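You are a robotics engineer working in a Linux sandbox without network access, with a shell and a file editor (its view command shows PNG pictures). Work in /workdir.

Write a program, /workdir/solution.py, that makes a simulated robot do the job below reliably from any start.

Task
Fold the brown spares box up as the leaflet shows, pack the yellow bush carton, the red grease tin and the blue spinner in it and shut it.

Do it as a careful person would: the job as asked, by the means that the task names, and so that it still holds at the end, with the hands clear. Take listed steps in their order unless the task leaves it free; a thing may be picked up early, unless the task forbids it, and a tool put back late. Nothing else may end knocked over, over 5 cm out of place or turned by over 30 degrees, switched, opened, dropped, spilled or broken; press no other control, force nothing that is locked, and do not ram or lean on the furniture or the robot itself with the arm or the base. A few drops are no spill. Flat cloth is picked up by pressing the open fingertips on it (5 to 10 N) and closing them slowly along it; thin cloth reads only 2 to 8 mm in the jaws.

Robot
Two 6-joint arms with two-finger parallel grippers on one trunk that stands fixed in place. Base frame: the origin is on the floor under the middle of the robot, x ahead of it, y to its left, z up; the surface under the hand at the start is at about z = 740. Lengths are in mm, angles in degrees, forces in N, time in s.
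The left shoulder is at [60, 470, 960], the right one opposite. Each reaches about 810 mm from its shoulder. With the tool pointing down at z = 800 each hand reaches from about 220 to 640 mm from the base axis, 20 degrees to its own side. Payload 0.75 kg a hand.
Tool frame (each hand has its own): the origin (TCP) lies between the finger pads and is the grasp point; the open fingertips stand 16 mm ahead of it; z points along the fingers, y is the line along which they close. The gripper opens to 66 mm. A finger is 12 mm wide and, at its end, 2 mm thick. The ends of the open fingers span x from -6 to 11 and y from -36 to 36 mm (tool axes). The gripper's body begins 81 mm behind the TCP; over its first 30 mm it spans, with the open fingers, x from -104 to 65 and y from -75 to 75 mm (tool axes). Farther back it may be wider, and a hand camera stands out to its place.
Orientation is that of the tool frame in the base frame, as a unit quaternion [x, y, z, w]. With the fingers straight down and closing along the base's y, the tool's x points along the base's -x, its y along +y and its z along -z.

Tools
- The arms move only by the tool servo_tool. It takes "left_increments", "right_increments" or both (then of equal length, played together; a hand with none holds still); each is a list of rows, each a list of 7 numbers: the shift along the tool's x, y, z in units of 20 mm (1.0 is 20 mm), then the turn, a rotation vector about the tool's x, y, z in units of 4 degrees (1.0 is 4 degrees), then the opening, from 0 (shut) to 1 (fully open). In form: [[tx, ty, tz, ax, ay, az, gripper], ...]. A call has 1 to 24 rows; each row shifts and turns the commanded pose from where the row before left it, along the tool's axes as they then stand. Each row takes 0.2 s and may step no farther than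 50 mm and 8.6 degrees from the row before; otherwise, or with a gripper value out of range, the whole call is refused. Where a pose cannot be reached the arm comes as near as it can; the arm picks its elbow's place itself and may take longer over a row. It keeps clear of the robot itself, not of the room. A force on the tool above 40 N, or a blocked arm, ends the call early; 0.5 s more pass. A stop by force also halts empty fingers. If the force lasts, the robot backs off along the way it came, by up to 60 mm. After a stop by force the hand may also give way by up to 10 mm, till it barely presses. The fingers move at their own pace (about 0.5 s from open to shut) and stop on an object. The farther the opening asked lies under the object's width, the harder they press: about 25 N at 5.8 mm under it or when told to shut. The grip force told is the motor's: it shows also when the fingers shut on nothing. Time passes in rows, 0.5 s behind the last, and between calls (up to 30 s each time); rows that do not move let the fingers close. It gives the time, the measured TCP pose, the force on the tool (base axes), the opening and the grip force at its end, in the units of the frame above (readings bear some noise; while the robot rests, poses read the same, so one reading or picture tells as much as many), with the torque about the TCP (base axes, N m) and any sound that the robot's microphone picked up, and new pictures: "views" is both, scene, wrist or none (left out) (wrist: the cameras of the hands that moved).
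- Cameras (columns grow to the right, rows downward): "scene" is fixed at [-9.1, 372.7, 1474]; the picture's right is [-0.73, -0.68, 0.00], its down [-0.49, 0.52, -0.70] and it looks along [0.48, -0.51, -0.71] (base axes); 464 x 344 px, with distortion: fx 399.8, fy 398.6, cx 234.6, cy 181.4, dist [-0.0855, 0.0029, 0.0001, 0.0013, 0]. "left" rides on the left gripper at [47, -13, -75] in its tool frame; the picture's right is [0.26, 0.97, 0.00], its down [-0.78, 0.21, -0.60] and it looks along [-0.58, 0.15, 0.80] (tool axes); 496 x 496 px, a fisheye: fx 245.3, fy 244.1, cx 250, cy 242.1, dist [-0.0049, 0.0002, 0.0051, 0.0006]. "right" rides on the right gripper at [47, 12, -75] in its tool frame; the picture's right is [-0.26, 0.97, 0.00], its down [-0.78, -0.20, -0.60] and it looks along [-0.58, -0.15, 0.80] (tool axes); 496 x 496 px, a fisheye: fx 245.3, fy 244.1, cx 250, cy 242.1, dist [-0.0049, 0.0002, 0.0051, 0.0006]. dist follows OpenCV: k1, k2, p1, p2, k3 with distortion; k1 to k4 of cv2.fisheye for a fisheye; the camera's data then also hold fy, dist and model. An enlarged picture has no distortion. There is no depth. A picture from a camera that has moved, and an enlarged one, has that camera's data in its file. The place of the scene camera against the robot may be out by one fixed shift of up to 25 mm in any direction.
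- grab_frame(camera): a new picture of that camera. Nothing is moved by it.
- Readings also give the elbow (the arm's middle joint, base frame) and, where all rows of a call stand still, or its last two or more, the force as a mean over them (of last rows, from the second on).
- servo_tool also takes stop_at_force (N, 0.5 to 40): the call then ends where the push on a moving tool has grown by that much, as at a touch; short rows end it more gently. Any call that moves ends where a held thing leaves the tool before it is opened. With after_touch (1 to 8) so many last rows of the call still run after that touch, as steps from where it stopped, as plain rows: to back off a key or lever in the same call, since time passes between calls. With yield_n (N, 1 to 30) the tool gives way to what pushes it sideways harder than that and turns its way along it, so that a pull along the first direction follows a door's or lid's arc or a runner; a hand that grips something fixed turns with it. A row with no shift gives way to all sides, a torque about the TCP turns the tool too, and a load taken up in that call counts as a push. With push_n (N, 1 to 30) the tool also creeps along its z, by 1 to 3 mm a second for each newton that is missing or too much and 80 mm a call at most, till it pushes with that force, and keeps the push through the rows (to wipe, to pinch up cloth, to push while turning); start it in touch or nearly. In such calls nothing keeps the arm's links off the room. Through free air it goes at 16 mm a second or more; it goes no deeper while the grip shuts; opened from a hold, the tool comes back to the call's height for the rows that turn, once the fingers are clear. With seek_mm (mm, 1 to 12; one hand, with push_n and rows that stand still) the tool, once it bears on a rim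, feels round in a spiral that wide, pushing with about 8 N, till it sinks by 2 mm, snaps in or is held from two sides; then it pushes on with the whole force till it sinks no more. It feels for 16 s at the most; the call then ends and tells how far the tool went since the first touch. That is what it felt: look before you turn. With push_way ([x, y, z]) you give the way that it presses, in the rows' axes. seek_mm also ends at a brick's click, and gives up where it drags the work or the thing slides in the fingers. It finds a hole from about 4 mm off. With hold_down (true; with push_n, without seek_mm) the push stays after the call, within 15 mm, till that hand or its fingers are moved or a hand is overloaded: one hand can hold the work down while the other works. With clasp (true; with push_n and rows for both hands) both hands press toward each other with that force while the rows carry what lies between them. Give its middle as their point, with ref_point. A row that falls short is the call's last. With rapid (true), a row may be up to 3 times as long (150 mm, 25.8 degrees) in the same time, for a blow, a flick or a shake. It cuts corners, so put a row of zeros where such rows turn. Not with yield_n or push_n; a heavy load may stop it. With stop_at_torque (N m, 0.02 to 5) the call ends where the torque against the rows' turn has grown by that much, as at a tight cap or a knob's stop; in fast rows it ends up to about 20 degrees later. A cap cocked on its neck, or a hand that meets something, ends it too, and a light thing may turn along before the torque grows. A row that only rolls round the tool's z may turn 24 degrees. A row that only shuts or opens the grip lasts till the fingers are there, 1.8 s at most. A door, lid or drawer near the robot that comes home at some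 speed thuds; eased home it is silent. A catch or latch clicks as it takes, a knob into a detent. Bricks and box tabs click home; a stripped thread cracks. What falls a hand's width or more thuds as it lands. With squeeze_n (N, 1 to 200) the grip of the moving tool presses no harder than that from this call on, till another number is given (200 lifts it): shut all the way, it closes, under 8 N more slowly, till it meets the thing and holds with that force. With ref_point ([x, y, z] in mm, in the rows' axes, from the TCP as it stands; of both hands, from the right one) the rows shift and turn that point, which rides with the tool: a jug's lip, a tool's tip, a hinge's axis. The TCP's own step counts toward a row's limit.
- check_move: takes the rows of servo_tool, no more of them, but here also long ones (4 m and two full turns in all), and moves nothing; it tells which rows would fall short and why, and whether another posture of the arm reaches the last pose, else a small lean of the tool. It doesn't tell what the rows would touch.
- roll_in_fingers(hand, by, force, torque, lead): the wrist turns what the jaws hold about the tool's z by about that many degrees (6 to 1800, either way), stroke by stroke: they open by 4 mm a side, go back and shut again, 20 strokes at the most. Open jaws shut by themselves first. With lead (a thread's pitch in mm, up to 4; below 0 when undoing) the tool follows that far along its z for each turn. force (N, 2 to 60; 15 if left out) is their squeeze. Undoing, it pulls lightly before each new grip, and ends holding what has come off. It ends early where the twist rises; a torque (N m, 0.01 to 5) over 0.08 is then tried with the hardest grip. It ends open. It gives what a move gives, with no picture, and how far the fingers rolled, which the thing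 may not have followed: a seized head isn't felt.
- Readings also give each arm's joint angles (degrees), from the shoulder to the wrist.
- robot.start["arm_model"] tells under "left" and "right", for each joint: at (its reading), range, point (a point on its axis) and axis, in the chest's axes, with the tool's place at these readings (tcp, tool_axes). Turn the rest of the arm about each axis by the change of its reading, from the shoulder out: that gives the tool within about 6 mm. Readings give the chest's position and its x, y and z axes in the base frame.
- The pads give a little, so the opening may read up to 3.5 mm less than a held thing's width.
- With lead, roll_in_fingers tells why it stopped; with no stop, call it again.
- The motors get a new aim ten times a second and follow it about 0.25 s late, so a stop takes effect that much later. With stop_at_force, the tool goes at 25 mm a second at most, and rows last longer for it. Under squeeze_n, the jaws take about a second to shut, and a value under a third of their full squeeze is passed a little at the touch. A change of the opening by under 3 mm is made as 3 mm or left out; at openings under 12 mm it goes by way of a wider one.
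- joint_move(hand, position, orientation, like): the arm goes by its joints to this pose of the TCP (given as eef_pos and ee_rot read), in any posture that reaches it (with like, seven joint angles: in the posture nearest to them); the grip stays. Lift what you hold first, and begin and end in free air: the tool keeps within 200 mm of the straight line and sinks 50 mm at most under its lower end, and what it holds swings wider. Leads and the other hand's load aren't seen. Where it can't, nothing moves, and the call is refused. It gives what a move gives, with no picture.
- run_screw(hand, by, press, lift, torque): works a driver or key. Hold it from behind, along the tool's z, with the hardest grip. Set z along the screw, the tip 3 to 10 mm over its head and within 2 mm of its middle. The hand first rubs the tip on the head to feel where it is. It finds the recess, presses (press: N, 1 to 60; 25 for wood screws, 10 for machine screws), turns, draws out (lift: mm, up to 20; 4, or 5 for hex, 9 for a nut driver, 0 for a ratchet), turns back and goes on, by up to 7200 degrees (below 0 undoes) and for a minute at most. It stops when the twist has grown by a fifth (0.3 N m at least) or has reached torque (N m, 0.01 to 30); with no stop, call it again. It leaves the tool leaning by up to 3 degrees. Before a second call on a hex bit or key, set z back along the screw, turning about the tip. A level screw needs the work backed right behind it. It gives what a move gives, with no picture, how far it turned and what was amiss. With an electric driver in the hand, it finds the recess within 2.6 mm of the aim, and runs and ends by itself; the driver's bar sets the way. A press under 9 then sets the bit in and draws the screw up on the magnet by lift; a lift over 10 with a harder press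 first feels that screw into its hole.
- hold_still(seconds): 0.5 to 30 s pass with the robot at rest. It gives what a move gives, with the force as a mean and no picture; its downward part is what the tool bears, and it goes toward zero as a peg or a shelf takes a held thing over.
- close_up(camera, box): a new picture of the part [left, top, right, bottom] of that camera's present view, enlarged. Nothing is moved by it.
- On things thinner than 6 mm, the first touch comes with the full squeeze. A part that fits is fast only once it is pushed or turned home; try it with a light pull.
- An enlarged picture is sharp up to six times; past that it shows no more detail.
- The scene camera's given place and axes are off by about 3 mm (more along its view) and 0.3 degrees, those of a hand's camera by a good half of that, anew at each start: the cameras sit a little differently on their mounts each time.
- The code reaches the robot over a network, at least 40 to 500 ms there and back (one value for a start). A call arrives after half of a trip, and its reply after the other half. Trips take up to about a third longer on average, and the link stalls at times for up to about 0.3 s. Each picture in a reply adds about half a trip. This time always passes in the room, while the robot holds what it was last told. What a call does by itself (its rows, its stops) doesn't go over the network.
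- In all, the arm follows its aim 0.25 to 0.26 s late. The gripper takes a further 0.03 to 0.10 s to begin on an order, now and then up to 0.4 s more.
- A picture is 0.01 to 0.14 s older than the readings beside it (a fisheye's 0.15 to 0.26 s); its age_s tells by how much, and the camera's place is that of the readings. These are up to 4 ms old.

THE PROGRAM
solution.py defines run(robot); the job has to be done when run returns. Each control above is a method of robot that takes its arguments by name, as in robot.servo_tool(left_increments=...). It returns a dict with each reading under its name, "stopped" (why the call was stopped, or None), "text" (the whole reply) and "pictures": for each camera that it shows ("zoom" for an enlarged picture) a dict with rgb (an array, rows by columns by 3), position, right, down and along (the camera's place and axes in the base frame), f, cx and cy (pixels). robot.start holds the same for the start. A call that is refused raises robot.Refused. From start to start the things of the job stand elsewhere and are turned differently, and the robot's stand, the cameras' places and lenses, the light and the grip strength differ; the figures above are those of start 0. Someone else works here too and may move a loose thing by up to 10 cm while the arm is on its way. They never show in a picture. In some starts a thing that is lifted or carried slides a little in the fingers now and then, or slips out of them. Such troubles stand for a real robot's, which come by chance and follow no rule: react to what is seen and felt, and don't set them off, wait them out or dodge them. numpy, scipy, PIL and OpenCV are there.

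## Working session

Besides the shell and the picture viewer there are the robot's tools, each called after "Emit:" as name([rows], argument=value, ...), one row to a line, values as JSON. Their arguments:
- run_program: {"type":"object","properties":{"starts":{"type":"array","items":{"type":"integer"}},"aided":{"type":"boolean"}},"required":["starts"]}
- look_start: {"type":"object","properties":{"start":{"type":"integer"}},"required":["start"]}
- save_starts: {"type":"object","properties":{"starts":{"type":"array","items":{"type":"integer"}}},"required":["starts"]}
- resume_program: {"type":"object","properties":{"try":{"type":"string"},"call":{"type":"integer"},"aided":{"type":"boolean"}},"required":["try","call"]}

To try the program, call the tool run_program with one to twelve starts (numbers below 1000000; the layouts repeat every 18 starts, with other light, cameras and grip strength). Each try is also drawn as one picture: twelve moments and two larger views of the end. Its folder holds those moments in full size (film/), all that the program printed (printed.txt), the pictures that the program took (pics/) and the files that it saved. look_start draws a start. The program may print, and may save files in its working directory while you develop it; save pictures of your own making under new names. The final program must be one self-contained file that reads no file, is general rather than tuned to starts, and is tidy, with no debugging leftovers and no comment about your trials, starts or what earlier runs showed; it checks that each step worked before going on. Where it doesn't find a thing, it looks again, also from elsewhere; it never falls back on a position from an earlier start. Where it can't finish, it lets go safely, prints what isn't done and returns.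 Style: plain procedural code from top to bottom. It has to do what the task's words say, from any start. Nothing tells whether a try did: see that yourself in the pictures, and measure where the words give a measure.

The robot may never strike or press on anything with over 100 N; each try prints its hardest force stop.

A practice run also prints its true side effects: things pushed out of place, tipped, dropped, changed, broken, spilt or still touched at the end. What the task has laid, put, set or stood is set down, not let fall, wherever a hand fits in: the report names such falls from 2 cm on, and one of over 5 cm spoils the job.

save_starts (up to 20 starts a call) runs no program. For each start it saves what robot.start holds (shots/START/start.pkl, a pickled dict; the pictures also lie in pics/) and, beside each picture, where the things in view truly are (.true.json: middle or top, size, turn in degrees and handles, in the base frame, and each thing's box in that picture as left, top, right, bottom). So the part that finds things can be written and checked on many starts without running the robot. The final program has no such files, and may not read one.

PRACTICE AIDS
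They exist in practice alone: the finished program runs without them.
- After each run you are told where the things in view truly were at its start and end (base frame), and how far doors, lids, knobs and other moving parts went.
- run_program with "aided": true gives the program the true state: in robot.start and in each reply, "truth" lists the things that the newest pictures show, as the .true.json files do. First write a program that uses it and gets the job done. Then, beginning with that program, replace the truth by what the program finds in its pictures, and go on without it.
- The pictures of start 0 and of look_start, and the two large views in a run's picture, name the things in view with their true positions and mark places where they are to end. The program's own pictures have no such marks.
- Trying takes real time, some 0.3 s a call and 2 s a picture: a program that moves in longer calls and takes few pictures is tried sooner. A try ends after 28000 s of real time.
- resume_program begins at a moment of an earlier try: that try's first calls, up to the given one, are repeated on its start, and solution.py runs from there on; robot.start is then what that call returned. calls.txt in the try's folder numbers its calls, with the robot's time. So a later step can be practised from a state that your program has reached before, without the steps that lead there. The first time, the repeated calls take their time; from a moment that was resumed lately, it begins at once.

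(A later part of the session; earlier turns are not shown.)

```bash
cd /workdir; cat src/d_things.py
```

```text
# ---------------------------------------------------------------- the three things

# for each thing: its colours (lowest hue, highest hue, least saturation) from plain to doubtful,
# its length and width, the squeeze that it bears and its place in the box
THINGS = {
    'blue spinner': ([(195, 245, 0.3), (195, 245, 0.2)], (42, 42), 16, (28, -5)),
    'red grease tin': ([(-20, 14, 0.35), (-25, 14, 0.18)], (44, 44), 18, (-25, -40)),
    'yellow bush carton': ([(43, 70, 0.42), (34, 70, 0.62), (47, 70, 0.17), (39, 70, 0.5)], (56, 36), 8, (-28, 22)),
}
THING_HEIGHT = 20.0
SURVEYS = [(vec(420, 150, 1000), down()), (vec(490, 170, 1000), rot(Y, -20) @ down()), (vec(330, 380, 1000), down()),
           (vec(350, 50, 1000), down(-20)), (vec(470, 380, 1000), rot(Y, -15) @ down())]
PARKING = [(320, 350), (320, 430), (320, 510), (320, 590), (400, 350), (400, 430), (400, 510)]
PACKING_LEAN = -16
SEEN, PARKED = {}, {}


def footprints(mask, camera):
    """The rectangles round the footprints of the plump blots of a mask that is laid out at the things' half height."""
    mask = cv2.morphologyEx(np.uint8(mask), cv2.MORPH_CLOSE, np.ones((5, 5), np.uint8))
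    solid = np.zeros_like(mask)
    cv2.drawContours(solid, cv2.findContours(mask, cv2.RETR_EXTERNAL, cv2.CHAIN_APPROX_SIMPLE)[0], -1, 1, -1)
    solid = cv2.morphologyEx(solid, cv2.MORPH_OPEN, cv2.getStructuringElement(cv2.MORPH_ELLIPSE, (11, 11)))
    for contour in cv2.findContours(solid, cv2.RETR_EXTERNAL, cv2.CHAIN_APPROX_SIMPLE)[0]:
        hull = cv2.convexHull(contour)[:, 0]
        area, footprint = cv2.intersectConvexConvex(
            *(np.float32(hull + (hull - camera[:2]) * level * THING_HEIGHT / camera[2]) for level in (-0.5, 0.5)))
        if area > 400 and cv2.contourArea(contour) > 0.75 * cv2.contourArea(hull):
            yield cv2.minAreaRect(footprint)


def spot_thing(view, name, middle, half_size):
    """The place and the heading of the length of a thing in that part of the room, or None."""
    colours, size = THINGS[name][:2]
    white = ARM[view['hand']]['white'].astype(np.float32)
    rgb, corner = from_above(view, view['eye'], cv2.GaussianBlur(view['rgb'] / white / 255, (0, 0), 0.8), middle,
                             half_size, 1)
    clear, _ = from_above(view, view['eye'], view['clear'], middle, half_size, 1)
    hue, saturation, value = cv2.split(cv2.cvtColor(rgb, cv2.COLOR_RGB2HSV))
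    lit = (value > 0.1) & (clear > 0.5)
    masks = np.logical_or.accumulate([((hue - low) % 360 < high - low) & (saturation > least) & lit
                                      for low, high, least in colours])
    _, blots = cv2.connectedComponents(np.uint8(masks[-1] | (saturation < 0.25) & (value > 0.8) & (clear > 0.5)))
    with_glare = np.isin(blots, np.flatnonzero(np.bincount(blots[masks[-1]]) > 250))
    found = []
    for mask in (*masks, with_glare):
        for centre, sides, turn in footprints(mask, compose(view['eye'], view['mount'])[0] - corner):
            excess = vec(max(sides), min(sides)) - size
            if abs(excess).max() < 14:
                found.append((length(excess), corner + vec(*centre, 0), turn + 90 * (sides[1] > sides[0])))
    return min(found, key=lambda each: each[0])[1:] if found else None


def survey(names):
    """Looks over the table till each of these things has been seen."""
    missing = set(names)
    for position, axes in SURVEYS:
        travel('left', position, axes, OPEN, ROOM)
        view = picture('left')
        for name in THINGS:
            seen = spot_thing(view, name, vec(450, 200, BOARD_TOP + 8), vec(280, 450))
            if seen:
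                SEEN[name] = seen
                missing.discard(name)
        if not missing:
            return
    raise Trouble('the ' + ' and the '.join(missing) + ' could not be found')


def choose_grasp(name, goal, goal_turns, leans):
    """The easiest tool axes for taking a thing and for setting it down at goal, and the width taken; or None."""
    place, lengthwise = SEEN[name]
    long, wide = THINGS[name][1]
    if long == wide:
        ways = [(turn, wide, 0, 10 * abs(cos(turn))) for turn in range(-180, 180, 30)]
    else:
        ways = [(lengthwise + turn, long if turn % 180 else wide, turn % 180, 40 * bool(turn % 180))
                for turn in (0, 90, 180, 270)]
    options = []
    for turn, width, extra_turn, cost in ways:
        fingers = [place + side * reach * rot(Z, turn) @ Y for side in (-1, 1) for reach in (OPEN / 2, OPEN / 2 + 9)]
        room = min([length((finger - SEEN[other][0])[:2]) - THINGS[other][1][0] / 2
                    for finger in fingers for other in SEEN if other != name] + [99])
        for lean in leans:
            taking = hand_axes(turn, lean)
            if strain('left', (place, taking)) < 10:
                for rank, goal_turn in enumerate(goal_turns):
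                    setting = hand_axes(goal_turn + extra_turn, lean)
                    if strain('left', (goal, setting)) < 10:
                        total = cost + 50 * (rank // 2) + abs(lean) + 5 * max(16 - room, 0)
                        for pose in ((place, taking), (goal, setting)):
                            total += 3 * strain('left', pose) + abs(posture('left', pose)[3]) / 20
                        options.append((total, taking, setting, width))
    return min(options, key=lambda option: option[0])[1:] if options else None


def grasp_point(place, axes, ground):
    """Where the tip goes to hold a thing that stands at place on ground of that height."""
    height = ground + 5 + 5 * abs(axes[2, 0])
    return vec(*place[:2], height) - axes[:, 2] * [1, 1, 0] * (height - ground - THING_HEIGHT / 2) / -axes[2, 2]


def hover(name, axes):
    """Looks at a thing from just above. Tells whether it is where it was thought to be."""
    place, lengthwise = SEEN[name]
    travel('left', place - 65 * axes[:, 2], axes, OPEN, ROOM)
    seen = spot_thing(picture('left'), name, place, vec(90, 90))
    if seen is None:
        survey([name])
        return False
    SEEN[name] = seen
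    long, wide = THINGS[name][1]
    return length(seen[0] - place) < 10 and (long == wide or abs(sin(seen[1] - lengthwise)) < 0.12)


def close_on(name, axes, width):
    """Lowers the open fingers round a thing and grips it. Tells whether they hold it; if not, they let go and rise."""
    high, low = (grasp_point(SEEN[name][0], axes, ground) for ground in (BOARD_TOP, TABLE_TOP))
    settle('left', high + 28 * Z, axes, 1.5, frame=ROOM)
    for position in (high + 14 * Z, high + 7 * Z, high):
        settle('left', position, axes, 2, 1, ROOM, 7)
        if tip('left', ROOM)[0][2] > position[2] + 4.5:
            break
    else:
        to('left', low - Z, axes, frame=ROOM, step=4)
        if tip('left', ROOM)[0][2] > low[2] + 1.5:
            to('left', high, axes, frame=ROOM)
        grip('left', 0, THINGS[name][2], 7)
        if abs(gap('left') - width) < 7:
            ARM['left']['carries'] = name
            to('left', high + 30 * Z, axes, frame=ROOM, step=12)
            return True
        grip('left', OPEN)
    to('left', high + 45 * Z, axes, frame=ROOM)
    return False


def take(name, goal, goal_turns, leans):
    """Grips a thing and lifts it a little. Gives the tool axes for setting it down at goal, or None."""
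    for _ in range(9):
        grasp = choose_grasp(name, goal, goal_turns, leans)
        if grasp is None:
            return None
        if hover(name, grasp[0]):
            finer = choose_grasp(name, goal, goal_turns, leans)
            axes, setting, width = finer if finer and np.trace(finer[0].T @ grasp[0]) > 2.95 else grasp
            if close_on(name, axes, width):
                return setting
    raise Trouble('the ' + name + ' could not be picked up')


def nudge(name):
    """The right hand pushes a thing toward the left one."""
    rest('left')
    place = within(BOX['frame'], (SEEN[name][0], np.eye(3)))[0]
    ways = [BOX['frame'][1].T @ rot(Z, turn) @ Y for turn in (35, 15, 0)]
    pushed = any(shove(vec(*(place - 46 * way)[:2], -HALF), 85 * way) for way in ways)
    rest('right')
    need(pushed, 'the ' + name + ' is out of reach')
    survey([name])


def carry(position, axes):
    width = gap('left')
    travel('left', position, axes, frame=ROOM)
    need(gap('left') > width - 8, 'a thing slipped out of the fingers')


def set_down(position, axes):
    settle('left', position + 7 * Z, axes, 1.2, 2, ROOM, 12)
    need(gap('left') > 25, 'a thing slipped out of the fingers')
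    to('left', position - Z, axes, frame=ROOM, step=3)
    ARM['left']['carries'] = None
    grip('left', gap('left') + 9)
    to('left', position + 25 * Z, axes, frame=ROOM, step=12)
    to('left', position + 25 * Z - 45 * axes[:, 2], axes, frame=ROOM)


def put_down():
    """Lowers whatever the left hand carries till something bears it."""
    position = tip('left', ROOM)[0]
    for height in np.arange(position[2], TABLE_TOP + 5, -4):
        to('left', vec(*position[:2], height), frame=ROOM)
        if tip('left', ROOM)[0][2] > height + 4:
            return


def free_place():
    """A bare spot of the table beside the work."""
    travel('left', *SURVEYS[2], OPEN, ROOM)
    view = picture('left')
    colour = cardness(view)
    places = [vec(*spot, TABLE_TOP) for spot in PARKING]
    places = [place for place in places if all(length((place - seen[0])[:2]) > 65 for seen in SEEN.values())]
    need(places, 'there is no room to set a thing aside')
    bare = [(from_above(view, view['eye'], colour, place, vec(40, 35), 2)[0] > -0.3).mean() for place in places]
    return places[np.argmax(np.minimum(bare, 0.97))]


def park(name):
    """Sets a thing aside, clear of the folding."""
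    place = free_place()
    for _ in range(4):
        axes = take(name, place, (-90, 90, 0), range(-46, 27, 4))
        if axes is not None:
            break
        nudge(name)
    need(axes is not None, 'the ' + name + ' is out of reach')
    position = grasp_point(place, axes, TABLE_TOP)
    carry(position + 38 * Z, axes)
    set_down(position, axes)
    SEEN[name] = place + THING_HEIGHT / 2 * Z, 90
    hover(name, axes)
    need(length((SEEN[name][0] - place)[:2]) < 25, 'the ' + name + ' is not where it was set down')
    PARKED[name] = place


def clear_the_board():
    survey(THINGS)
    for name in sorted(THINGS, key=lambda name: -SEEN[name][0][1]):
        if name not in PARKED or length((SEEN[name][0] - PARKED[name])[:2]) > 25:
            park(name)
    rest('left')


def is_clear(name, limit):
    """Whether a thing, as last seen, keeps within that distance of the box's middle, both ways."""
    place, _ = within(BOX['frame'], (SEEN[name][0], np.eye(3)))
    long, wide = THINGS[name][1]
    turn = SEEN[name][1] - heading(BOX['frame'][1])
    shares = abs(vec(cos(turn), sin(turn)))
    extent = vec(long, long) if long == wide else shares * long + shares[::-1] * wide
    return (abs(place[:2] - [0, -2]) + extent / 2).max() < limit


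def pack(name):
    place = compose(BOX['frame'], (vec(*THINGS[name][3], HALF), np.eye(3)))[0]
    turns = [heading(BOX['frame'][1]) - 90]
    axes = take(name, place, turns, [PACKING_LEAN])
    if axes is None:
        park(name)
        axes = take(name, place, turns, [PACKING_LEAN])
    need(axes is not None, 'the ' + name + ' is out of reach')
    position = grasp_point(place, axes, place[2])
    before = compose(BOX['frame'], (vec(THINGS[name][3][0], 150, 0), np.eye(3)))[0]
    if length((SEEN[name][0] - BOX['frame'][0])[:2]) < 150:
        to('left', vec(*tip('left', ROOM)[0][:2], position[2] + 64), frame=ROOM)
    else:
        carry(vec(*before[:2], position[2] + 27), axes)
    carry(vec(*before[:2], position[2] + 64), axes)
    carry(position + 64 * Z, axes)
    set_down(position, axes)
    SEEN[name] = place + THING_HEIGHT / 2 * Z, heading(BOX['frame'][1]) + 90


def seen_inside(view, name):
    seen = spot_thing(view, name, BOX['frame'][0] + (HALF + THING_HEIGHT / 2) * Z, vec(110, 110))
    if seen:
        SEEN[name] = seen
    return seen is not None and is_clear(name, 90)


def lies_inside(name):
    """Looks into the box, from more than one place if the thing was last known to be there."""
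    for offset in ((0, 0, 0), (20, -30, 30), (-30, 0, 60)):
        travel('left', *in_reach('left', LOOK_POSE['left'][0] + offset, LOOK_POSE['left'][1]), OPEN)
        if seen_inside(picture('left'), name):
            return True
        if not is_clear(name, 90):
            break
    return False


def slide_inward(name):
    """Presses on a thing that lies by a wall of the box and draws it toward the middle."""
    place = within(BOX['frame'], (SEEN[name][0], np.eye(3)))[0] * [1, 1, 0]
    way = np.clip(place, -36, 36) - place
    way *= 1 + 4 / max(length(way), 1)
    spot, excess = touch_down('left', place + 0.3 * way + (HALF + THING_HEIGHT) * Z, down(), 6)
    if abs(excess) < 6:
        to('left', spot + way, down(), load=3 * unit(way) - 6 * Z, step=3)
    lift_off('left')


def pack_things():
    lift_off('left')
    rest('right')
    for name in THINGS:
        for attempts in range(4, -1, -1):
            look('left')
            inside = lies_inside(name)
            if inside and is_clear(name, 71 if attempts else 90):
                break
            need(attempts, 'the ' + name + ' does not lie in the box')
            if inside:
                slide_inward(name)
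            else:
                travel('left', vec(-30, 200, 120), down(-16, -60))
                pack(name)


# ---------------------------------------------------------------- bringing the blank within reach of both hands

# points of the blank's edge that can be pushed, with their inward directions, as complex numbers
PUSH_POINTS = [(-343j, 1j)] + [(complex(side * u, v), -side) for side in (-1, 1)
                               for u, v in ((120, -235), (130.8, -120), (132.3, -70), (132.3, -20), (132.3, 40))]


def slid(place, turn, point, push):
    """The place and the turn (complex numbers) of the blank after a point of its edge has been pushed along."""
    for _ in range(8):
        lever = turn * (point + 75j)
        contact = place + turn * point + push / 8
        turn = turn * np.exp(1j * (np.conj(lever) * push / 8).imag / (155 ** 2 + abs(lever) ** 2))
        place = contact - turn * point
    return place, turn


def square_blank():
    """Pushes the blank by its edges, each time where a push gains most, till it lies square at its place."""
    def distance(place, turn):
        off = place - BOX['goal']
        return off.real ** 2 + (off.imag * (0.4 if off.imag < 0 else 1)) ** 2 + (300 * np.angle(turn)) ** 2

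    points = PUSH_POINTS * 2 + PUSH_POINTS[:1] * 3
    for _ in range(16):
        look('right')
        place, turn = complex(*BOX['frame'][0][:2]), np.exp(1j * np.radians(heading(BOX['frame'][1])))
        off = place - BOX['goal']
        if -6 < off.real < 10 and -12 < off.imag < 40 and abs(heading(BOX['frame'][1])) < 2.5:
            return
        pushes = [(point, inward, inward * way * np.exp(1j * np.radians(slant)))
                  for point, inward in set(points) for slant in range(-24, 25, 4) for way in range(8, 141, 6)]
        point, inward, push = min(pushes, key=lambda push: distance(*slid(place, turn, push[0], turn * push[2])))
        way = unit(vec(push.real, push.imag, 0))
        if not shove(vec(point.real, point.imag, -HALF) - 18 * way, (abs(push) + 11) * way):
            points.remove((point, inward))
    raise Trouble('the blank did not come to its place')


def place_blank():
    square_blank()
    calibrate(SECOND_SIGHTS, 0)
    feel_height('right', [(0, -30)])
    feel_height('left', [(0, 70)])
```

```bash
cd /workdir; cat src/e_fold.py
```

```text
# ---------------------------------------------------------------- folding

SIDE_HEIGHT = 50.8
CLEAR_OF_LID = (vec(0, 81.5, 53), down(-35))
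FRONT_SEATED = {'front wall': 90, 'wall top': 83, 'inner wall': 96, 'near side': 89, 'far side': 89,
                'near front ear': 90, 'far front ear': 90}
LID_SHUT = {'back wall': 88, 'lid': 90, 'tuck flap': 89}
FRONT_SPRUNG = {'front wall': 46, 'wall top': 56, 'inner wall': 59}


def on_panel(name, point, fingers, closing, changes):
    """A pose of the tip, given on the flat blank, as that panel carries it."""
    axes = np.column_stack([np.cross(closing, fingers), closing, fingers])
    return compose(panel_frames(angles_with(changes))[name], (vec(*point, 0), axes))


def holds_card(hand):
    return 1 < gap(hand) < 8


def crack_side(root, outward, axes, depth, push, brace):
    """Starts a side's crease: one fingertip bears on the floor; the other, lower by depth, lifts the side's edge.

    The hand also pushes inward and braces along the crease, so that the bearing finger does not slide;
    that effort eases as the side rises or the force gets high.
    Gives the angle at which the side should come to rest, by how long the pinch held.
    """
    hinge, dip = np.cross(outward, Z), -np.degrees(depth / OPEN)
    inset, narrow, effort, held = 11, SIDE_HEIGHT - 7, 1, 0

    def pose(lean, opening):
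        return pivot + rot(hinge, lean) @ outward * opening / 2, rot(hinge, lean) @ axes

    def closing_line():
        closing = tip('right')[1][:, 1]
        return closing * np.sign(closing @ outward)

    def bearing(share, bracing=0):
        return force_at(-outward * OPEN / 2, share * (bracing * Y - 26 * Z))

    pivot = root - inset * outward + (HALF + 5 * abs(axes[2, 0])) * Z
    position, tilted = pose(dip, OPEN)
    travel('right', position + 70 * Z, tilted, OPEN)
    settle('right', position + 4 * Z, tilted, repeats=4)
    along('right', [(position, tilted, None, bearing(share, brace)) for share in (0, 0.3, 1)], step=2)
    for _ in range(4):
        excess = -closing_line()[2] * OPEN - depth
        if abs(excess) < 0.3:
            break
        tilted = rot(hinge, 0.8 * np.degrees(excess / OPEN)) @ tilted
        to('right', position, tilted)
    pinch = SIDE_HEIGHT + inset - 0.5
    pivot = tip('right')[0] - closing_line() * OPEN / 2
    position = pose(dip, pinch)[0]
    to('right', position, tilted, 0, bearing(1, brace) + force_at(0 * Z, -0.8 * push * outward), squeeze_n=10, rest=4)
    if abs(gap('right') - pinch) < 6:
        pinch = gap('right')
        pivot, inset = tip('right')[0] - closing_line() * pinch / 2, pinch - SIDE_HEIGHT + 0.5
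        for lean in range(2, 31, 4):
            effort = np.clip(effort - max(felt('right') - 31, 0) / 5, 0, np.interp(lean, [10, 24], [1, 0]))
            turn = rot(hinge, lean)
            span = inset * cos(lean) + np.sqrt(SIDE_HEIGHT ** 2 - (inset * sin(lean + 2)) ** 2)
            position, tilted = pose(lean, span - 0.5)
            lifting = np.interp(lean, [-2, 12, 25], [0, 6, 3]) * Z - (4.5 + effort * (push - 4.5)) * outward
            to('right', position, tilted, narrow,
               bearing(0.8 + 0.2 * effort, effort * brace) + force_at(turn @ outward * OPEN / 2, turn @ lifting),
               rest=0)
            if gap('right') < SIDE_HEIGHT - 1:
                break
            held = lean
    clear = position + closing_line() * ((OPEN - pinch) / 2 + 1)
    along('right', [(position, tilted, gap('right'), bearing(0.35)), (clear, tilted, OPEN, bearing(0.2)),
                    (clear + 3 * Z, tilted, OPEN, 0 * Z),
                    (clear - 20 * tilted[:, 2] + 10 * Z, tilted), (clear + 60 * Z, axes)], squeeze_n=200)
    return 0.8 * (held - 11)


def sweep_side(root, outward, axes, start, end, lean, dwell):
    """Gets one open finger under a raised side's edge and sweeps the side over."""
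    hinge, opening = np.cross(outward, Z), 60
    depth = min(11, SIDE_HEIGHT * sin(start) - 1.5)

    def pose(fold):
        turn = rot(hinge, fold)
        pad = turn @ outward * SIDE_HEIGHT - depth * (rot(hinge, -lean - 5) @ Z if fold < 85 - lean else turn @ outward)
        return (root + pad - HALF * turn @ Z - rot(hinge, -lean) @ outward * opening / 2 + 6 * abs(axes[2, 0]) * Z,
                rot(hinge, -lean) @ axes, opening)

    position, tilted, _ = pose(start)
    travel('right', position + 14 * outward + 60 * Z, tilted, opening)
    to('right', position + 14 * outward + 25 * Z, tilted)
    settle('right', position + 9 * outward, tilted, 1.5, 1)
    settle('right', position + 3 * outward, tilted, 1.2, 2, step=3)
    to('right', position, tilted, load=-3 * outward, step=2, rest=2)
    folds = np.r_[np.arange(start, 45, 3), np.linspace(max(start, 45), end, int((end - max(start, 45)) / 6) + 2)]
    along('right',
          [(*pose(fold), rot(hinge, fold) @ (3 * Z - np.interp(fold, [30, 60], [5, 0]) * outward)) for fold in folds])
    if dwell:
        to('right', *pose(end))
        wait(dwell)
    along('right', [(*pose(fold), 0 * Z) for fold in np.linspace(end, 70, 8)] + [(pose(70)[0] + 45 * Z,)])


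def fold_side(side):
    name = SIDE[side] + ' side'
    if side > 0:
        root, lean, spot, holder, push, brace = vec(81.5, -55, 0), 22, (-35, 50), -30, 4, 0
    else:
        root, lean, spot, holder, push, brace = vec(-81.5, -45, 0), 8, (45, 50), -35, 9, 5
    look('right')
    press('left', vec(*spot, HALF), down(holder))
    look('right')
    axes, end = down(lean + 4 * (side > 0), 90 * side), 149
    for deeper in (0, 0.4, 0, 0.8, -0.4) * 3:
        start = angle(name)
        if start > 83 or start > 79 and end > 155:
            lift_off('left')
            return
        if start < 8:
            expect({name: 16})
            raised = crack_side(root, side * X, down(lean, 90 * side), 2.2 - 0.2 * side + deeper, push, brace)
            BOX.update(angles=angles_with({name: max(start, raised)}), expected={})
            look('right', name)
        elif start < 45:
            expect({name: 58})
            sweep_side(root, side * X, axes, max(start - 4, 7), 120, 8, 0)
            look('right', name)
            if angle(name) < 38:
                BOX['angles'][name] = 0
        else:
            expect({name: 86, SIDE[side] + ' front ear': 3 * side - 6, SIDE[side] + ' back ear': 3 * side - 6})
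            sweep_side(root, side * X, axes, start - 6, end, 1, 12)
            look('right', name)
            end = min(end + 4, 157)
    raise Trouble('the ' + name + ' does not stand')


def fold_sides():
    for side in SIDE:
        if angle(SIDE[side] + ' side') < 80:
            fold_side(side)


def fold_ear(hand, side, end):
    """Takes an ear from above, turns it well past its place, and lets it come back."""
    name = SIDE[side] + (' front ear' if end > 0 else ' back ear')

    def pose(fold):
        position, axes = on_panel(name, (side * 112.5, end * 119.5), -side * X, -end * Z, {name: fold})
        toward = within(BOX['frame'], (SHOULDER[hand], np.eye(3)))[0] - position
        return position, rot(np.cross(Z, toward), 3 * (side > 0)) @ axes

    for _ in range(3):
        if angle(name) > 80:
            return
        position, axes = pose(angle(name))
        travel(hand, position + 70 * Z, axes, 30)
        settle(hand, position + 31 * Z, axes, 2)
        settle(hand, position, axes, repeats=1, step=10)
        grip(hand, 0, 16, 5)
        need(holds_card(hand), 'the ' + name + ' is not in the fingers')
        expect({name: 88})
        along(hand, [pose(fold) for fold in np.linspace(angle(name), 70, 10)])
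        along(hand, [pose(fold) for fold in np.linspace(76, 149, 12)])
        wait(12)
        along(hand, [pose(fold) for fold in np.linspace(149, 88, 8)])
        grip(hand, 20, rows=2)
        to(hand, pose(88)[0] + 60 * Z)
        look(hand)
    need(angle(name) > 80, 'the ' + name + ' does not stay folded')


def fold_front_ears():
    look('left')
    press('right', vec(0, -62, HALF), down(38))
    look('left')
    fold_ear('left', -1, 1)
    fold_ear('left', 1, 1)
    lift_off('right')


def hold_by_front(spot, axes):
    """The left hand presses on the top of the front wall, slightly inward so that the box does not tip."""
    lift_off('left')
    spot, excess = touch_down('left', spot, axes, 12)
    if abs(excess) < 6:
        to('left', spot, axes, load=vec(0, -3, -24), rest=2)
    need(length(tip('left')[0] - spot) < 7, 'the fingers did not come down on the front wall')


def fold_back_ears():
    look('right')
    hold_by_front(vec(0, 80, 50), down(-45, -90))
    look('right')
    fold_ear('right', -1, -1)
    fold_ear('right', 1, -1)
    lift_off('left')


def slip_finger_under(hand, edge, end):
    """One hand tips the box up by its near side, so that the other gets a finger under the flat front or back."""
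    if end > 0:
        lifter, spot, lean, rise, tipping = 'right', -20, 22, 20, rot(Y, -2) @ rot(X, 3.5)
    else:
        lifter, spot, lean, rise, tipping = 'left', -40, -15, 12, rot(X, -4)
    axes = down(-45 * end)
    lower = 30 * end * rot(X, -45 * end) @ Y
    travel(hand, vec(0, edge + 20 * end, 70) - lower, axes, 60)
    settle(hand, vec(0, edge + 15 * end, 4) - lower, axes, 1.5)
    fold = angle('near side')
    position, holding = vec(-81.5 - 28 * cos(fold), spot, 28 * sin(fold)), rot(Y, fold - 90) @ down(lean, 90 * end)
    travel(lifter, position + 70 * Z, holding, 30)
    settle(lifter, position + 35 * Z, holding, 2)
    settle(lifter, position, holding, repeats=1, step=10)
    grip(lifter, 0, 22, 5)
    need(holds_card(lifter), 'the near side is not in the fingers')
    to(lifter, position + rise * Z, tipping @ holding, step=5, turn=1)
    to(hand, vec(0, edge - 19 * end, 4) - lower, axes, step=8)
    to(lifter, position, holding, step=5, turn=1)
    grip(lifter, 24, rows=2)
    to(lifter, position + 60 * Z)


def front_pad(folds, distance, clearance):
    """For the front's three angles: a point off the inner wall, that far from its crease, and the wall's slope."""
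    total = np.cumsum(folds)
    steps = zip((*total, total[2] - 90), (51.3, 6.8, distance, clearance))
    return 86.5 * Y + sum(size * vec(0, cos(way), sin(way)) for way, size in steps), total[2]


def raise_front():
    def pose(folds, push):
        pad, way = front_pad(folds, 34, 2)
        lean = np.interp(folds[0], [30, 86], [-45, -5])
        return pad - 30 * rot(X, lean) @ Y, down(lean), 60, push * rot(X, way) @ Z

    slip_finger_under('left', 195, 1)
    expect({'front wall': 4})
    look('right')
    press('right', vec(0, -30, HALF), down(38))
    expect({'front wall': 45, 'wall top': 3, 'inner wall': 3})
    for folds in ((8, 14, 22, 32), (42, 54, 66), (76, 86)):
        along('left', [pose((fold, 6, 5), 2) for fold in folds])
    wait(5)
    along('left', [pose((fold, 0, 0), 0) for fold in (75, 60, 45, 38)])
    position, axes = tip('left')
    along('left', [(position - 40 * axes[:, 2],), (vec(0, 200, 150),)])


def rolling_pose(folds, distance, lean, push, clearance=2.5, behind=np.inf):
    """One finger on the inner wall, that far from its crease; the other no farther out than behind."""
    pad, way = front_pad(folds, distance, clearance)
    opening = min(60, behind - pad[1])
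    return pad + opening / 2 * rot(X, -lean) @ Y, down(-lean), opening, push * rot(X, way) @ Z * [0, way < 200, 1]


def roll_front():
    """Stands the front wall up against the ears and rolls its top over them."""
    folds = [angle(name) for name in ('front wall', 'wall top', 'inner wall')]
    position, axes = rolling_pose(folds, 38, 30, 0, 12)[:2]
    travel('left', vec(0, position[1] + 40, 150), axes, 60)
    to('left', position + 40 * Y + 20 * Z, axes)
    settle('left', position, axes, 1.5)
    along('left', [rolling_pose((folds[0] + (88 - folds[0]) * share, 5, 5), 38, 30 - 10 * share, 2.5)
                   for share in np.linspace(0, 1, 5)])
    for top in (14, 24, 36, 50, 65, 80, 92):
        distance, lean = np.interp(top, [30, 90], [38, 30]), np.interp(top, [14, 80], [20, 0])
        to('left', *rolling_pose((90, top, 12), distance, lean, 3.5))


def regain_front():
    """Stands up a rolled front that has sprung back: one finger behind the wall, the other over the inner wall."""
    def pose(fold, height, push=0):
        turn = rot(X, fold - 90)
        return 86.5 * Y + turn @ vec(0, -18, height), turn @ down(-15), 44, -push * turn @ Y

    start = angle('front wall') - 10
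    travel('left', *pose(start + 10, 130)[:3])
    settle('left', *pose(start, 72)[:2], 2)
    along('left', [pose(start, 44)] + [pose(fold, 44, 2.5) for fold in np.linspace(start + 10, 89, 8)], step=10)


def turn_inner_wall_down():
    """Turns the inner wall down, rocking the pinch so that its tabs ride over the floor toward their slots."""
    for stage in (((22, 28), (34, 28)), ((44, 30), (54, 32)), ((62, 34),)):
        along('left', [rolling_pose((90, 92, inner), distance, 0, 4, behind=89) for inner, distance in stage],
              squeeze_n=25)
    to('left', vec(0, 76, 14), down(), 0, -5 * Z, rest=4, squeeze_n=200)
    rock_pinch(12)


def rock_pinch(width):
    def lean_by(lean):
        to('left', vec(0, 88, height) - gap('left') / 2 * rot(X, -lean) @ Y, down(-lean), 0, -5 * Z, rest=3)

    height = tip('left')[0][2]
    for lean in (3, 6, 9, 12, 15):
        lean_by(lean)
        if gap('left') < width:
            break
    lean_by(lean / 2)
    lean_by(0)


def pinch_low():
    """Takes a fresh, hard grip of the double wall just above the floor."""
    opening = gap('left') + 7
    to('left', load=0 * Z)
    grip('left', opening, 9, 3)
    to('left', vec(0, 89.5 - opening / 2, tip('left')[0][2]), down())
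    to('left', vec(0, 89.5 - (opening + 4) / 2, 10), down(), opening + 4, step=3)
    to('left', vec(0, 83, 10), down(), 0, rest=5, squeeze_n=200)
    if gap('left') > 8.7:
        rock_pinch(10)


def seat_front():
    """Slides the pinched inner wall down, then presses on the wall's top, till both tabs have clicked home."""
    for regrips in (2, 1, 0):
        to('left', vec(0, 83.1, tip('left')[0][2]), down(), 0, -5 * Z, squeeze_n=9, rest=3)
        for force in (12, 19):
            if LINK['clicks'] < 2:
                to('left', vec(0, 83.1, tip('left')[0][2] - 1), down(), 0, -force * Z, rest=2)
        if LINK['clicks'] >= 2 or not regrips:
            break
        pinch_low()
    to('left', load=0 * Z)
    grip('left', 16, 9, 3)
    grip('left', 30, rows=3)
    to('left', vec(0, 83, 110))
    for x, force in ((0, 22), (-45, 26), (45, 26)):
        if LINK['clicks'] < 2:
            press('left', vec(x, 82, 54), down(0, -90), force)
            lift_off('left')


def fold_front():
    look('left')
    if angle('front wall') < 25:
        LINK['clicks'] = 0
        raise_front()
    else:
        press('right', vec(0, -30, HALF), down(38))
    for _ in range(4):
        look('left')
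        need(angle('front wall') > 25, 'the front wall did not rise')
        expect(FRONT_SPRUNG)
        if angle('front wall') > 75:
            travel('left', vec(0, 80, 100), down(), 24)
            settle('left', vec(0, 80, 62), down())
            to('left', vec(0, 80, 24), step=8)
            pinch_low()
        else:
            (regain_front if angle('wall top') > 30 else roll_front)()
            turn_inner_wall_down()
        BOX['angles'].update(FRONT_SEATED)
        seat_front()
        if LINK['clicks'] >= 2:
            BOX['expected'] = {}
            look('left')
            lift_off('right')
            return
    raise Trouble('the tabs of the inner wall did not click into their slots')


def fold_back():
    def pose(fold, push):
        lean = np.interp(fold, [30, 90], [45, 35])
        normal = vec(0, sin(fold), cos(fold))
        bow = push * np.interp(fold, [0, 17, 90], [0, -40, -25])
        pad = -86.5 * Y + 238 * vec(0, -cos(fold), sin(fold)) + normal * (bow - 2)
        return pad + 30 * rot(X, lean) @ Y, down(lean), 60, push * normal

    look('right')
    if angle('back wall') > 25:
        return
    slip_finger_under('right', -344, -1)
    expect({'back wall': 2})
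    look('left')
    press('left', vec(0, 20, HALF), down(-22))
    expect({'back wall': 38})
    BOX['lid is up'] = True
    for folds in ((20, 26, 34, 44), (54, 66, 78), (88, 97, 102)):
        along('right', [pose(fold, 1) for fold in folds])
    wait(12)
    along('right', [pose(fold, 0) for fold in (80, 70, 60, 50, 44)])
    position, axes = tip('right')
    along('right', [(position - 50 * axes[:, 2],), (vec(0, -340, 280),)])
    look('right')
    need(angle('back wall') > 25, 'the back wall did not rise')


def fold_wing(side):
    """Takes a wing from the lid's end and turns it well past square, with a fresh grip half way."""
    name = SIDE[side] + ' wing'
    backs, first_slant = ((45, 58), 12) if side > 0 else ((63, 52), 16)
    slant, end = 33, 159

    def pose(fold, back, slant):
        return on_panel(name, (side * 113, -271), vec(sin(-side * slant), cos(slant), 0), Z,
                        {name: fold, 'back wall': back, 'lid': 0})

    start, back = angle(name), angle('back wall')
    position, axes = pose(start, back, 0 if start < 50 else slant)
    travel('right', position - 120 * axes[:, 2], axes, 44)
    settle('right', position - 70 * axes[:, 2], axes, 2)
    to('right', position, axes, step=15)
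    expect({name: 92, 'back wall': back})
    if start < 50:
        along('right', [(*pose(start, np.interp(share, [0, 0.67], [back, backs[0]]),
                               np.interp(share, [0.33, 1], [0, first_slant])),
                         44 - 34 * share) for share in np.linspace(0, 1, 7)])
        settle('right', *pose(start, backs[0], first_slant), repeats=1)
        grip('right', 0, 20)
        need(holds_card('right'), 'the ' + name + ' is not in the fingers')
        along('right', [pose(fold, backs[0], first_slant) for fold in np.linspace(start, 76, 11)])
        along('right', [(*pose(70, backs[0], first_slant), 8), pose(70, backs[0], slant)])
        settle('right', *pose(70, backs[0], slant), repeats=1)
    grip('right', 0)
    for folds in (np.linspace(76, 130, 9), (136, 142, 148), (152, end)):
        along('right', [pose(fold, np.interp(fold, [76, 150], backs), slant) for fold in folds])
    wait(9)
    along('right', [pose(end * (1 - 0.4 * share), backs[1] + (back + 6 - backs[1]) * share, slant)
                    for share in np.linspace(0, 1, 9)])
    grip('right', 30, rows=2)
    position, axes = tip('right')
    to('right', position - 100 * axes[:, 2])
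    look('right')


def fold_tuck():
    def pose(fold, back):
        return on_panel('tuck flap', (0, -328), vec(sin(15), cos(15), 0), Z,
                        {'tuck flap': fold, 'back wall': back, 'lid': 0})

    start, back, end, low = angle('tuck flap'), angle('back wall'), 132, 26
    position, axes = pose(start, back)
    travel('right', position - 90 * axes[:, 2], axes, 44)
    settle('right', position - 30 * axes[:, 2], axes, 2)
    to('right', position, axes, step=15)
    grip('right', 0, 20)
    need(holds_card('right'), 'the tuck flap is not in the fingers')
    expect({'tuck flap': 78, 'back wall': back})
    along('right', [pose(fold, back) for fold in np.linspace(start, 80, 12)])
    along('right', [pose(80 + (end - 80) * share, back + (low - back) * share) for share in np.linspace(0, 1, 9)])
    wait(8)
    along('right', [pose(end * (1 - 0.4 * share), low + (back + 4 - low) * share) for share in np.linspace(0, 1, 8)])
    grip('right', 30, rows=2)
    position, axes = tip('right')
    to('right', position - 50 * axes[:, 2])
    look('right')


def fold_lid_flaps():
    if not ARM['left']['load'].any():
        look('left')
        press('left', vec(0, 20, HALF), down(-22))
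        expect({'back wall': angle('back wall')})
        look('right')
    for side in (1, -1):
        for _ in range(3):
            if angle(SIDE[side] + ' wing') < 86:
                fold_wing(side)
        need(angle(SIDE[side] + ' wing') >= 86, 'the ' + SIDE[side] + ' wing does not stay folded')
    hold_by_front(*CLEAR_OF_LID)
    for _ in range(3):
        if angle('tuck flap') < 68:
            fold_tuck()
    need(angle('tuck flap') >= 68, 'the tuck flap does not stay folded')


def check_packing():
    """Takes hold for shutting the lid, once the three things are seen to lie clear of where its flaps go."""
    for checks in (2, 1, 0):
        look('left')
        hold_by_front(*CLEAR_OF_LID)
        expect({'back wall': angle('back wall')})
        view = look('right')
        if angle('lid') > 10 or not checks or all(seen_inside(view, name) and is_clear(name, 73) for name in THINGS):
            return
        pack_things()


def lid_pose(back, lid, push=1.0, clearance=2):
    """The right hand's shut fingers on the outside of the lid, for the angles of the back wall and the lid."""
    origin, axes = panel_frames(angles_with({'back wall': back, 'lid': lid}))['lid']
    lean = np.interp(back + lid, [40, 90, 130, 180], [84, 62, 48, 35])
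    return origin + axes @ vec(0, -273, -clearance), down(lean), 0, push * axes @ Z


def push_lid(*folds):
    along('right', [lid_pose(90, fold, np.interp(fold, [70, 78], [1.5, 2])) for fold in folds])
    need(length(tip('right')[0] - lid_pose(90, folds[-1])[0]) < 9, 'the lid caught on something')


def guide_tuck():
    """The left hand bends the tuck flap inward, more each time, till it comes down behind the front wall."""
    axes = down(-60)
    to('left', load=0 * Z)
    along('left', [(vec(0, 100, 65),), (vec(0, 108, 82), axes)])
    push_lid(60, 70)
    for depth in (0, 3, 6):
        to('left', vec(0, 66 - depth, 80), axes, step=8)
        move({'left': [(vec(0, 68 - depth, 68), axes), (vec(0, 72 - depth, 62), axes)],
              'right': [lid_pose(90, 75, 2), lid_pose(90, 78, 2)]}, step=5)
        if tip('right')[0][2] < lid_pose(90, 78)[0][2] + 2:
            to('left', vec(0, 130, 90), axes)
            return
        to('left', vec(0, 108, 82), axes)
        push_lid(70)
    raise Trouble('the tuck flap did not go in behind the front wall')


def shut_lid():
    """The right hand pushes the lid over and down; the left holds the box and then guides the tuck flap in."""
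    check_packing()
    if angle('lid') < 10 and min(angle('near wing'), angle('far wing'), angle('tuck flap')) < 60:
        fold_lid_flaps()
    back, lid = angle('back wall'), angle('lid')
    position, axes = lid_pose(back, lid, 0, 14)[:2]
    travel('right', vec(0, -350, 260), down(55), 0)
    travel('right', position - 80 * Y + 20 * Z, axes)
    along('right', [(position - 60 * Y, axes), (position, axes)])
    expect({'back wall': 54, 'lid': 52})
    along('right', [lid_pose(fold, lid) for fold in np.linspace(back, 88, 9)])
    for folds in ((8, 16, 26), (32, 36), (40, 44), (48, 52)):
        if folds[0] > lid:
            push_lid(*folds)
    guide_tuck()
    push_lid(83)
    for fold in (86, 87.5, 89, 90.5):
        if tip('right')[0][2] > 57.5:
            push_lid(fold)
    to('right', tip('right')[0] + 30 * Z, load=0 * Z, step=5)
    BOX['angles'].update(LID_SHUT)
    rest('left')
    look('right')
    need(angle('back wall') + angle('lid') > 160, 'the lid sprang open')
    expect(LID_SHUT)
    look('right', 'right')
    need(angle('back wall') + angle('lid') > 172, 'the lid did not stay down')
```

```bash
cd /workdir; cat src/c_look.py; cat runs/101_start205/printed.txt; ls runs/101_start205/pics | tr '\n' ' '
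```

```text
LOOK_POSE = {'left': (vec(-10, 70, 150), down(-25)), 'right': (vec(-10, -75, 150), down(25)),
             'near side': (vec(-10, -75, 150), down(25)), 'far side': (vec(85, -70, 110), down(15, 90)),
             'lid': (vec(-10, -250, 300), down(20))}
REST_POSE = {'left': (vec(320, 330, 1000), down()), 'right': (vec(330, -380, 1050), down())}


def rest(hand):
    travel(hand, *REST_POSE[hand], frame=ROOM)


def in_reach(hand, position, axes):
    """The nearest place toward the hand's resting place at which this pose of the box frame is easy to take."""
    goal = within(BOX['frame'], REST_POSE[hand])[0]
    for share in np.arange(0, 1, 0.04):
        place = position + (goal - position) * [share, share, 0]
        if strain(hand, compose(BOX['frame'], (place, axes))) == 0:
            break
    return place, axes


def best_fit(view, frame, expected, box_spread, reaches):
    """The best fit to a picture; creases just moved are tried at their expected angles and part of the way there."""
    before = BOX['angles']
    spread = {name: 5 if name in expected else 0.8 for name in before if name in expected or before[name]}
    moved = any(abs(goal - before[name]) > 8 for name, goal in expected.items())
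    fits = [fit_box(view, frame, angles_with({name: before[name] + share * (goal - before[name])
                                              for name, goal in expected.items()}),
                    box_spread, (0.4, 0.12), spread, reaches)
            for share in ((1, 0.8, 0.6, 0.4, 0.2, 0) if moved else (1,))]
    return max(fits, key=lambda fit: merit(fit) + 8 * (fit is fits[0]))


def mended(view, fit):
    """The fit, with other angles for those flaps whose rim does not show where it should but does elsewhere."""
    for index, name in enumerate(PANELS):
        if name.startswith(('near', 'far', 'tuck')) and fit['count'][index] - 2 * fit['found'][index] >= 5:
            now = fit['angles'][name]
            trials = [fit_box(view, fit['frame'], {**fit['angles'], name: fold}, (1, 0.3), (0.4, 0.12), {name: 4},
                              (6, 3, 2))
                      for fold in (now - 4, now + 4, *range(0, 97, 8))]
            best = max(trials, key=lambda trial: trial['found'].sum())
            gain = best['found'] - fit['found']
            if min(gain.sum(), gain[index]) >= 7 and best['found'][index] > 0.7 * best['count'][index]:
                fit = best
    return fit


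def measure(view, expected):
    """Brings the box's frame and angles up to date by a picture. Tells whether the box was made out in it."""
    fit = best_fit(view, BOX['frame'], expected, (4, 1.2), (12, 8, 6, 4, 3, 2, 2))
    if share_found(fit) < 0.95:
        frame = search_box(view, BOX['frame'], angles_with(expected), 170, 25)
        wide = best_fit(view, frame, expected, (10, 3), (14, 10, 7, 5, 3, 2, 2))
        if share_found(wide) > max(share_found(fit) + 0.03, 0.84):
            fit = wide
    if share_found(fit) < 0.72:
        return False
    fit = mended(view, fit)
    BOX.update(frame=fit['frame'], angles=fit['angles'])
    return True


def expect(angles):
    """Notes the angles at which the creases about to be moved should come to rest, for the next look."""
    BOX['expected'].update(angles)


def look(hand, viewpoint=None):
    """Measures where the box is and how its creases stand. Gives the picture."""
    position, axes = LOOK_POSE[viewpoint or ('lid' if hand == 'right' and BOX['lid is up'] else hand)]
    for offset in ((0, 0, 0), (25, 0, 50), (-25, 0, 100)):
        travel(hand, *in_reach(hand, position + offset, axes), OPEN)
        view = picture(hand)
        ARM[hand]['anchored'] = False
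        if measure(view, BOX['expected']):
            BOX['expected'] = {}
            return view
    raise Trouble('the box could not be made out')


def angle(name):
    return BOX['angles'][name]


# ---------------------------------------------------------------- learning the arms' errors from the flat blank

FIRST_SIGHTS = {
    'right': [((-20, -50, 170), down(10)), ((0, 0, 120), down(30, 90)), ((0, -20, 110), down(50)),
              ((-40, 0, 130), rot(Y, -30) @ down(0, 45)), ((-30, -50, 110), rot(Y, 25) @ down(0, -60))],
    'left': [((-20, 130, 200), down(-25)), ((0, 130, 140), down(-20, -90)), ((0, 130, 130), down(-50)),
             ((-30, 150, 150), rot(Y, -25) @ down(-15, -45)), ((-20, 150, 150), rot(Y, 20) @ down(-20, -45))]}
SECOND_SIGHTS = {
    'right': [LOOK_POSE['lid'], ((-20, -260, 110), down(45)), ((-70, -20, 100), down(8, -90)),
              ((0, -120, 120), rot(Y, 25) @ down(0, -45)), ((-50, -100, 120), rot(Y, -30) @ down(0, 45)),
              ((50, -40, 110), down(22, 90)), ((0, -40, 90), down(45)), LOOK_POSE['right']],
    'left': [((0, 50, 90), down(-45)), ((30, 20, 110), down(-22, 90)), ((0, 130, 120), rot(Y, 20) @ down(0, 30)),
             ((0, 90, 100), down()), ((-50, 60, 110), down(-10, -90)),
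             ((-30, 100, 120), rot(Y, -30) @ down(0, -45)), LOOK_POSE['left']]}
OVERVIEWS = [vec(400, -170, 1040), vec(450, -280, 1040), vec(360, -60, 1040)]
SIGHTS, TOUCHES, PLACES = [], [], []


def sight_blank(view, distance, turn):
    """The fit of the hand's pose against the flat blank, or None; the blank is sought within that distance and turn."""
    frame = search_box(view, BOX['frame'], BOX['angles'], distance, turn) if distance else BOX['frame']
    fit = fit_box(view, frame, BOX['angles'], (0.01, 0.01), (30, 6) if distance else (5, 1.5), {},
                  (24, 18, 12, 8, 6, 4, 3, 2, 2)[0 if distance else 2:])
    return fit if share_found(fit) > 0.6 else None


def learn_colours(view, fit):
    """Notes how the card and the grey board look to this hand's camera."""
    inside = silhouette(lambda points: project(view, fit['eye'], points), BOX['angles'], view['clear'].shape)
    ring = cv2.dilate(inside, np.ones((15, 15), np.uint8)) - cv2.dilate(inside, np.ones((5, 5), np.uint8))
    card, board = (np.median(view['rgb'][part * view['clear'] > 0], axis=0)
                   for part in (inside, ring * (cardness(view) < 0)))
    warm, cold = ((colour[0] - colour[2]) / (colour[0] + colour[2] + 20) for colour in (card, board))
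    ARM[view['hand']].update(warmth=((warm + cold) / 2, (warm - cold) / 3), white=board / board.mean())


def find_blank():
    for position in OVERVIEWS:
        travel('right', position, down(), OPEN, ROOM)
        view = picture('right')
        fit = sight_blank(view, 250, 40)
        if fit:
            learn_colours(view, fit)
            BOX['frame'] = fit['frame']
            return view
    raise Trouble('the flat blank was not found')


def solve_errors():
    """Fits the errors of both arms and the blank's places to all sights and touches. Gives each sight's misfit."""
    def unpack(values):
        count = 2 * len(ERROR_SPREAD)
        return dict(zip(HANDS, values[:count].reshape(2, -1))), values[count:].reshape(-1, 3)

    def misfits(values):
        errors, places = unpack(values)
        return np.concatenate(
            [weights @ difference(within(flat_pose(*places[place], FLOOR), eye_pose(read, joints, errors[hand])), eye)
             for hand, read, joints, eye, weights, place in SIGHTS] +
            [[(compose(true_pose(read, *joints, errors[hand]), (TIP, np.eye(3)))[0][2] - FLOOR - HALF) / 0.3]
             for hand, read, joints in TOUCHES] + [errors[hand] / ERROR_SPREAD for hand in HANDS])

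    fit = least_squares(misfits, np.concatenate([ARM[hand]['errors'] for hand in HANDS] + PLACES), loss='soft_l1',
                        f_scale=2)
    errors, PLACES[:] = unpack(fit.x)
    for hand in HANDS:
        ARM[hand]['errors'] = errors[hand]
    BOX['frame'] = flat_pose(*PLACES[-1], FLOOR)
    return np.sqrt((fit.fun[:6 * len(SIGHTS)].reshape(-1, 6) ** 2).mean(1))


def note_sight(view, fit):
    weights = np.linalg.cholesky(np.linalg.inv(fit['variance'] + np.diag(np.repeat([0.5, 0.15], 3) ** 2))).T
    SIGHTS.append((view['hand'], view['read'], joint_axes(view['hand'], view['read']), fit['eye'], weights,
                   len(PLACES) - 1))


def calibrate(sights, doubt):
    """Shows the blank, known within doubt, to both hands from several sides, and fits the arms' errors."""
    earlier = len(SIGHTS)
    PLACES.append(vec(*BOX['frame'][0][:2], heading(BOX['frame'][1])))
    try:
        for hand, poses in sights.items():
            for position, axes in poses:
                travel(hand, *in_reach(hand, vec(*position), axes), OPEN)
                view = picture(hand)
                fit = sight_blank(view, doubt, 15)
                if fit:
                    note_sight(view, fit)
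                    if 'white' not in ARM[hand]:
                        learn_colours(view, fit)
            rest(hand)
            need(sum(sight[0] == hand for sight in SIGHTS[earlier:]) >= 3, 'a hand did not make out the blank')
        need(np.sort(solve_errors()[earlier:])[-2] < 5, 'the sights of the blank do not agree')
    except Trouble:
        del SIGHTS[earlier:], PLACES[-1]
        raise


def feel_height(hand, spots):
    """Presses on the flat blank, to learn how low the fingertips truly are."""
    spot = min((vec(*spot, HALF) for spot in spots),
               key=lambda spot: strain(hand, compose(BOX['frame'], (spot, down()))))
    press(hand, spot, down(), 14)
    TOUCHES.append((hand, reading(hand), joint_axes(hand, reading(hand))))
    lift_off(hand)
    rest(hand)
    solve_errors()


def get_bearings():
    rest('left')
    view = find_blank()
    calibrate(FIRST_SIGHTS, 70)
    view['eye'] = eye_pose(view['read'], joint_axes('right', view['read']), ARM['right']['errors'])
    BOX['board'] = search_board(view)
    feel_height('right', [(0, -30), (0, -200), (0, 50)])
    BOX['goal'] = complex(min(388, BOX['frame'][0][0] + 26), 0)


While clearing the board: a thing slipped out of the fingers.
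While shutting the lid: the lid caught on something.
While shutting the lid: the lid caught on something.
While shutting the lid: the lid caught on something.
While shutting the lid: the lid caught on something.
Not done: shutting the lid, moving the hands clear.
000_left.json 000_left.png 000_right.json 000_right.png 000_scene.json 000_scene.png 007_right.json 007_right.png 010_right.json 010_right.png 014_right.json 014_right.png 018_right.json 018_right.png 022_right.json 022_right.png 026_right.json 026_right.png 031_left.json 031_left.png 035_left.json 035_left.png 039_left.json 039_left.png 043_left.json 043_left.png 046_left.json 046_left.png 061_left.json 061_left.png 065_left.json 065_left.png 068_left.json 068_left.png 072_left.json 072_left.png 100_left.json 100_left.png 104_left.json 104_left.png 107_left.json 107_left.png 138_left.json 138_left.png 141_left.json 141_left.png 144_left.json 144_left.png 148_left.json 148_left.png 167_left.json 167_left.png 170_left.json 170_left.png 174_left.json 174_left.png 197_left.json 197_left.png 202_right.json 202_right.png 232_right.json 232_right.png 249_right.json 249_right.png 253_right.json 253_right.png 256_right.json 256_right.png 261_right.json 261_right.png 264_right.json 264_right.png 267_right.json 267_right.png 270_right.json 270_right.png 274_right.json 274_right.png 277_right.json 277_right.png 281_left.json 281_left.png 284_left.json 284_left.png 288_left.json 288_left.png 291_left.json 291_left.png 294_left.json 294_left.png 297_left.json 297_left.png 300_left.json 300_left.png 325_right.json 325_right.png 335_right.json 335_right.png 355_right.json 355_right.png 368_right.json 368_right.png 384_right.json 384_right.png 391_right.json 391_right.png 402_right.json 402_right.png 421_right.json 421_right.png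 434_right.json 434_right.png 453_right.json 453_right.png 466_right.json 466_right.png 481_right.json 481_right.png 486_left.json 486_left.png 496_left.json 496_left.png 513_left.json 513_left.png 530_left.json 530_left.png 537_left.json 537_left.png 555_right.json 555_right.png 571_left.json 571_left.png 601_left.json 601_left.png 606_right.json 606_right.png 617_right.json 617_right.png 634_right.json 634_right.png 650_right.json 650_right.png 656_right.json 656_right.png 673_left.json 673_left.png 688_right.json 688_right.png 713_right.json 713_right.png 737_right.json 737_right.png 760_right.json 760_right.png 767_left.json 767_left.png 771_left.json 771_left.png 776_left.json 776_left.png 798_left.json 798_left.png 802_left.json 802_left.png 805_left.json 805_left.png 809_left.json 809_left.png 813_left.json 813_left.png 834_left.json 834_left.png 838_left.json 838_left.png 841_left.json 841_left.png 846_left.json 846_left.png 850_left.json 850_left.png 872_left.json 872_left.png 876_left.json 876_left.png 879_left.json 879_left.png 891_right.json 891_right.png 912_left.json 912_left.png 924_right.json 924_right.png 943_left.json 943_left.png 956_right.json 956_right.png 975_left.json 975_left.png 986_right.json 986_right.png 
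```

```bash
cd /workdir; cat > mosaic.py <<'EOF'
import sys, cv2, numpy as np
d=sys.argv[1]; names=sys.argv[3:]
ims=[]
for n in names:
    im=cv2.imread(f'{d}/pics/{n}.png'); cv2.putText(im,n,(5,20),0,0.6,(0,255,255),2); ims.append(im)
while len(ims)%3: ims.append(ims[0]*0)
cv2.imwrite(sys.argv[2],np.vstack([np.hstack(ims[i:i+3]) for i in range(0,len(ims),3)]))
EOF
python mosaic.py runs/101_start205 v.png 688_right 713_right 737_right 760_right 891_right 924_right
python mosaic.py runs/101_start211 v1.png $(ls runs/101_start211/pics | grep png | grep left | sed 's/.png//' | awk -F_ '$1>=791' | head -9)
cat runs/101_start211/printed.txt; ls runs/101_start211/pics | grep png | tail -70 | tr '\n' ' '
```

```text
While packing the three things: a thing slipped out of the fingers.
While packing the three things: the red grease tin could not be found.
While packing the three things: the red grease tin could not be found.
While packing the three things: the red grease tin could not be picked up.
While packing the three things: the red grease tin could not be found.
While packing the three things: the red grease tin could not be found.
Not done: packing the three things, shutting the lid, moving the hands clear.
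733_left.png 737_left.png 740_left.png 744_left.png 749_left.png 772_left.png 776_left.png 779_left.png 783_left.png 788_left.png 791_left.png 794_left.png 797_left.png 800_left.png 804_left.png 807_left.png 819_left.png 823_left.png 826_left.png 830_left.png 835_left.png 838_left.png 841_left.png 844_left.png 847_left.png 850_left.png 854_left.png 857_left.png 860_left.png 863_left.png 875_left.png 879_left.png 882_left.png 886_left.png 891_left.png 894_left.png 897_left.png 900_left.png 903_left.png 907_left.png 910_left.png 913_left.png 916_left.png 919_left.png 922_left.png 925_left.png 928_left.png 931_left.png 934_left.png 937_left.png 940_left.png 943_left.png 946_left.png 949_left.png 952_left.png 955_left.png 959_left.png 962_left.png 965_left.png 968_left.png 971_left.png 974_left.png 977_left.png 980_left.png 983_left.png 986_left.png 989_left.png 992_left.png 995_left.png 998_left.png 
```

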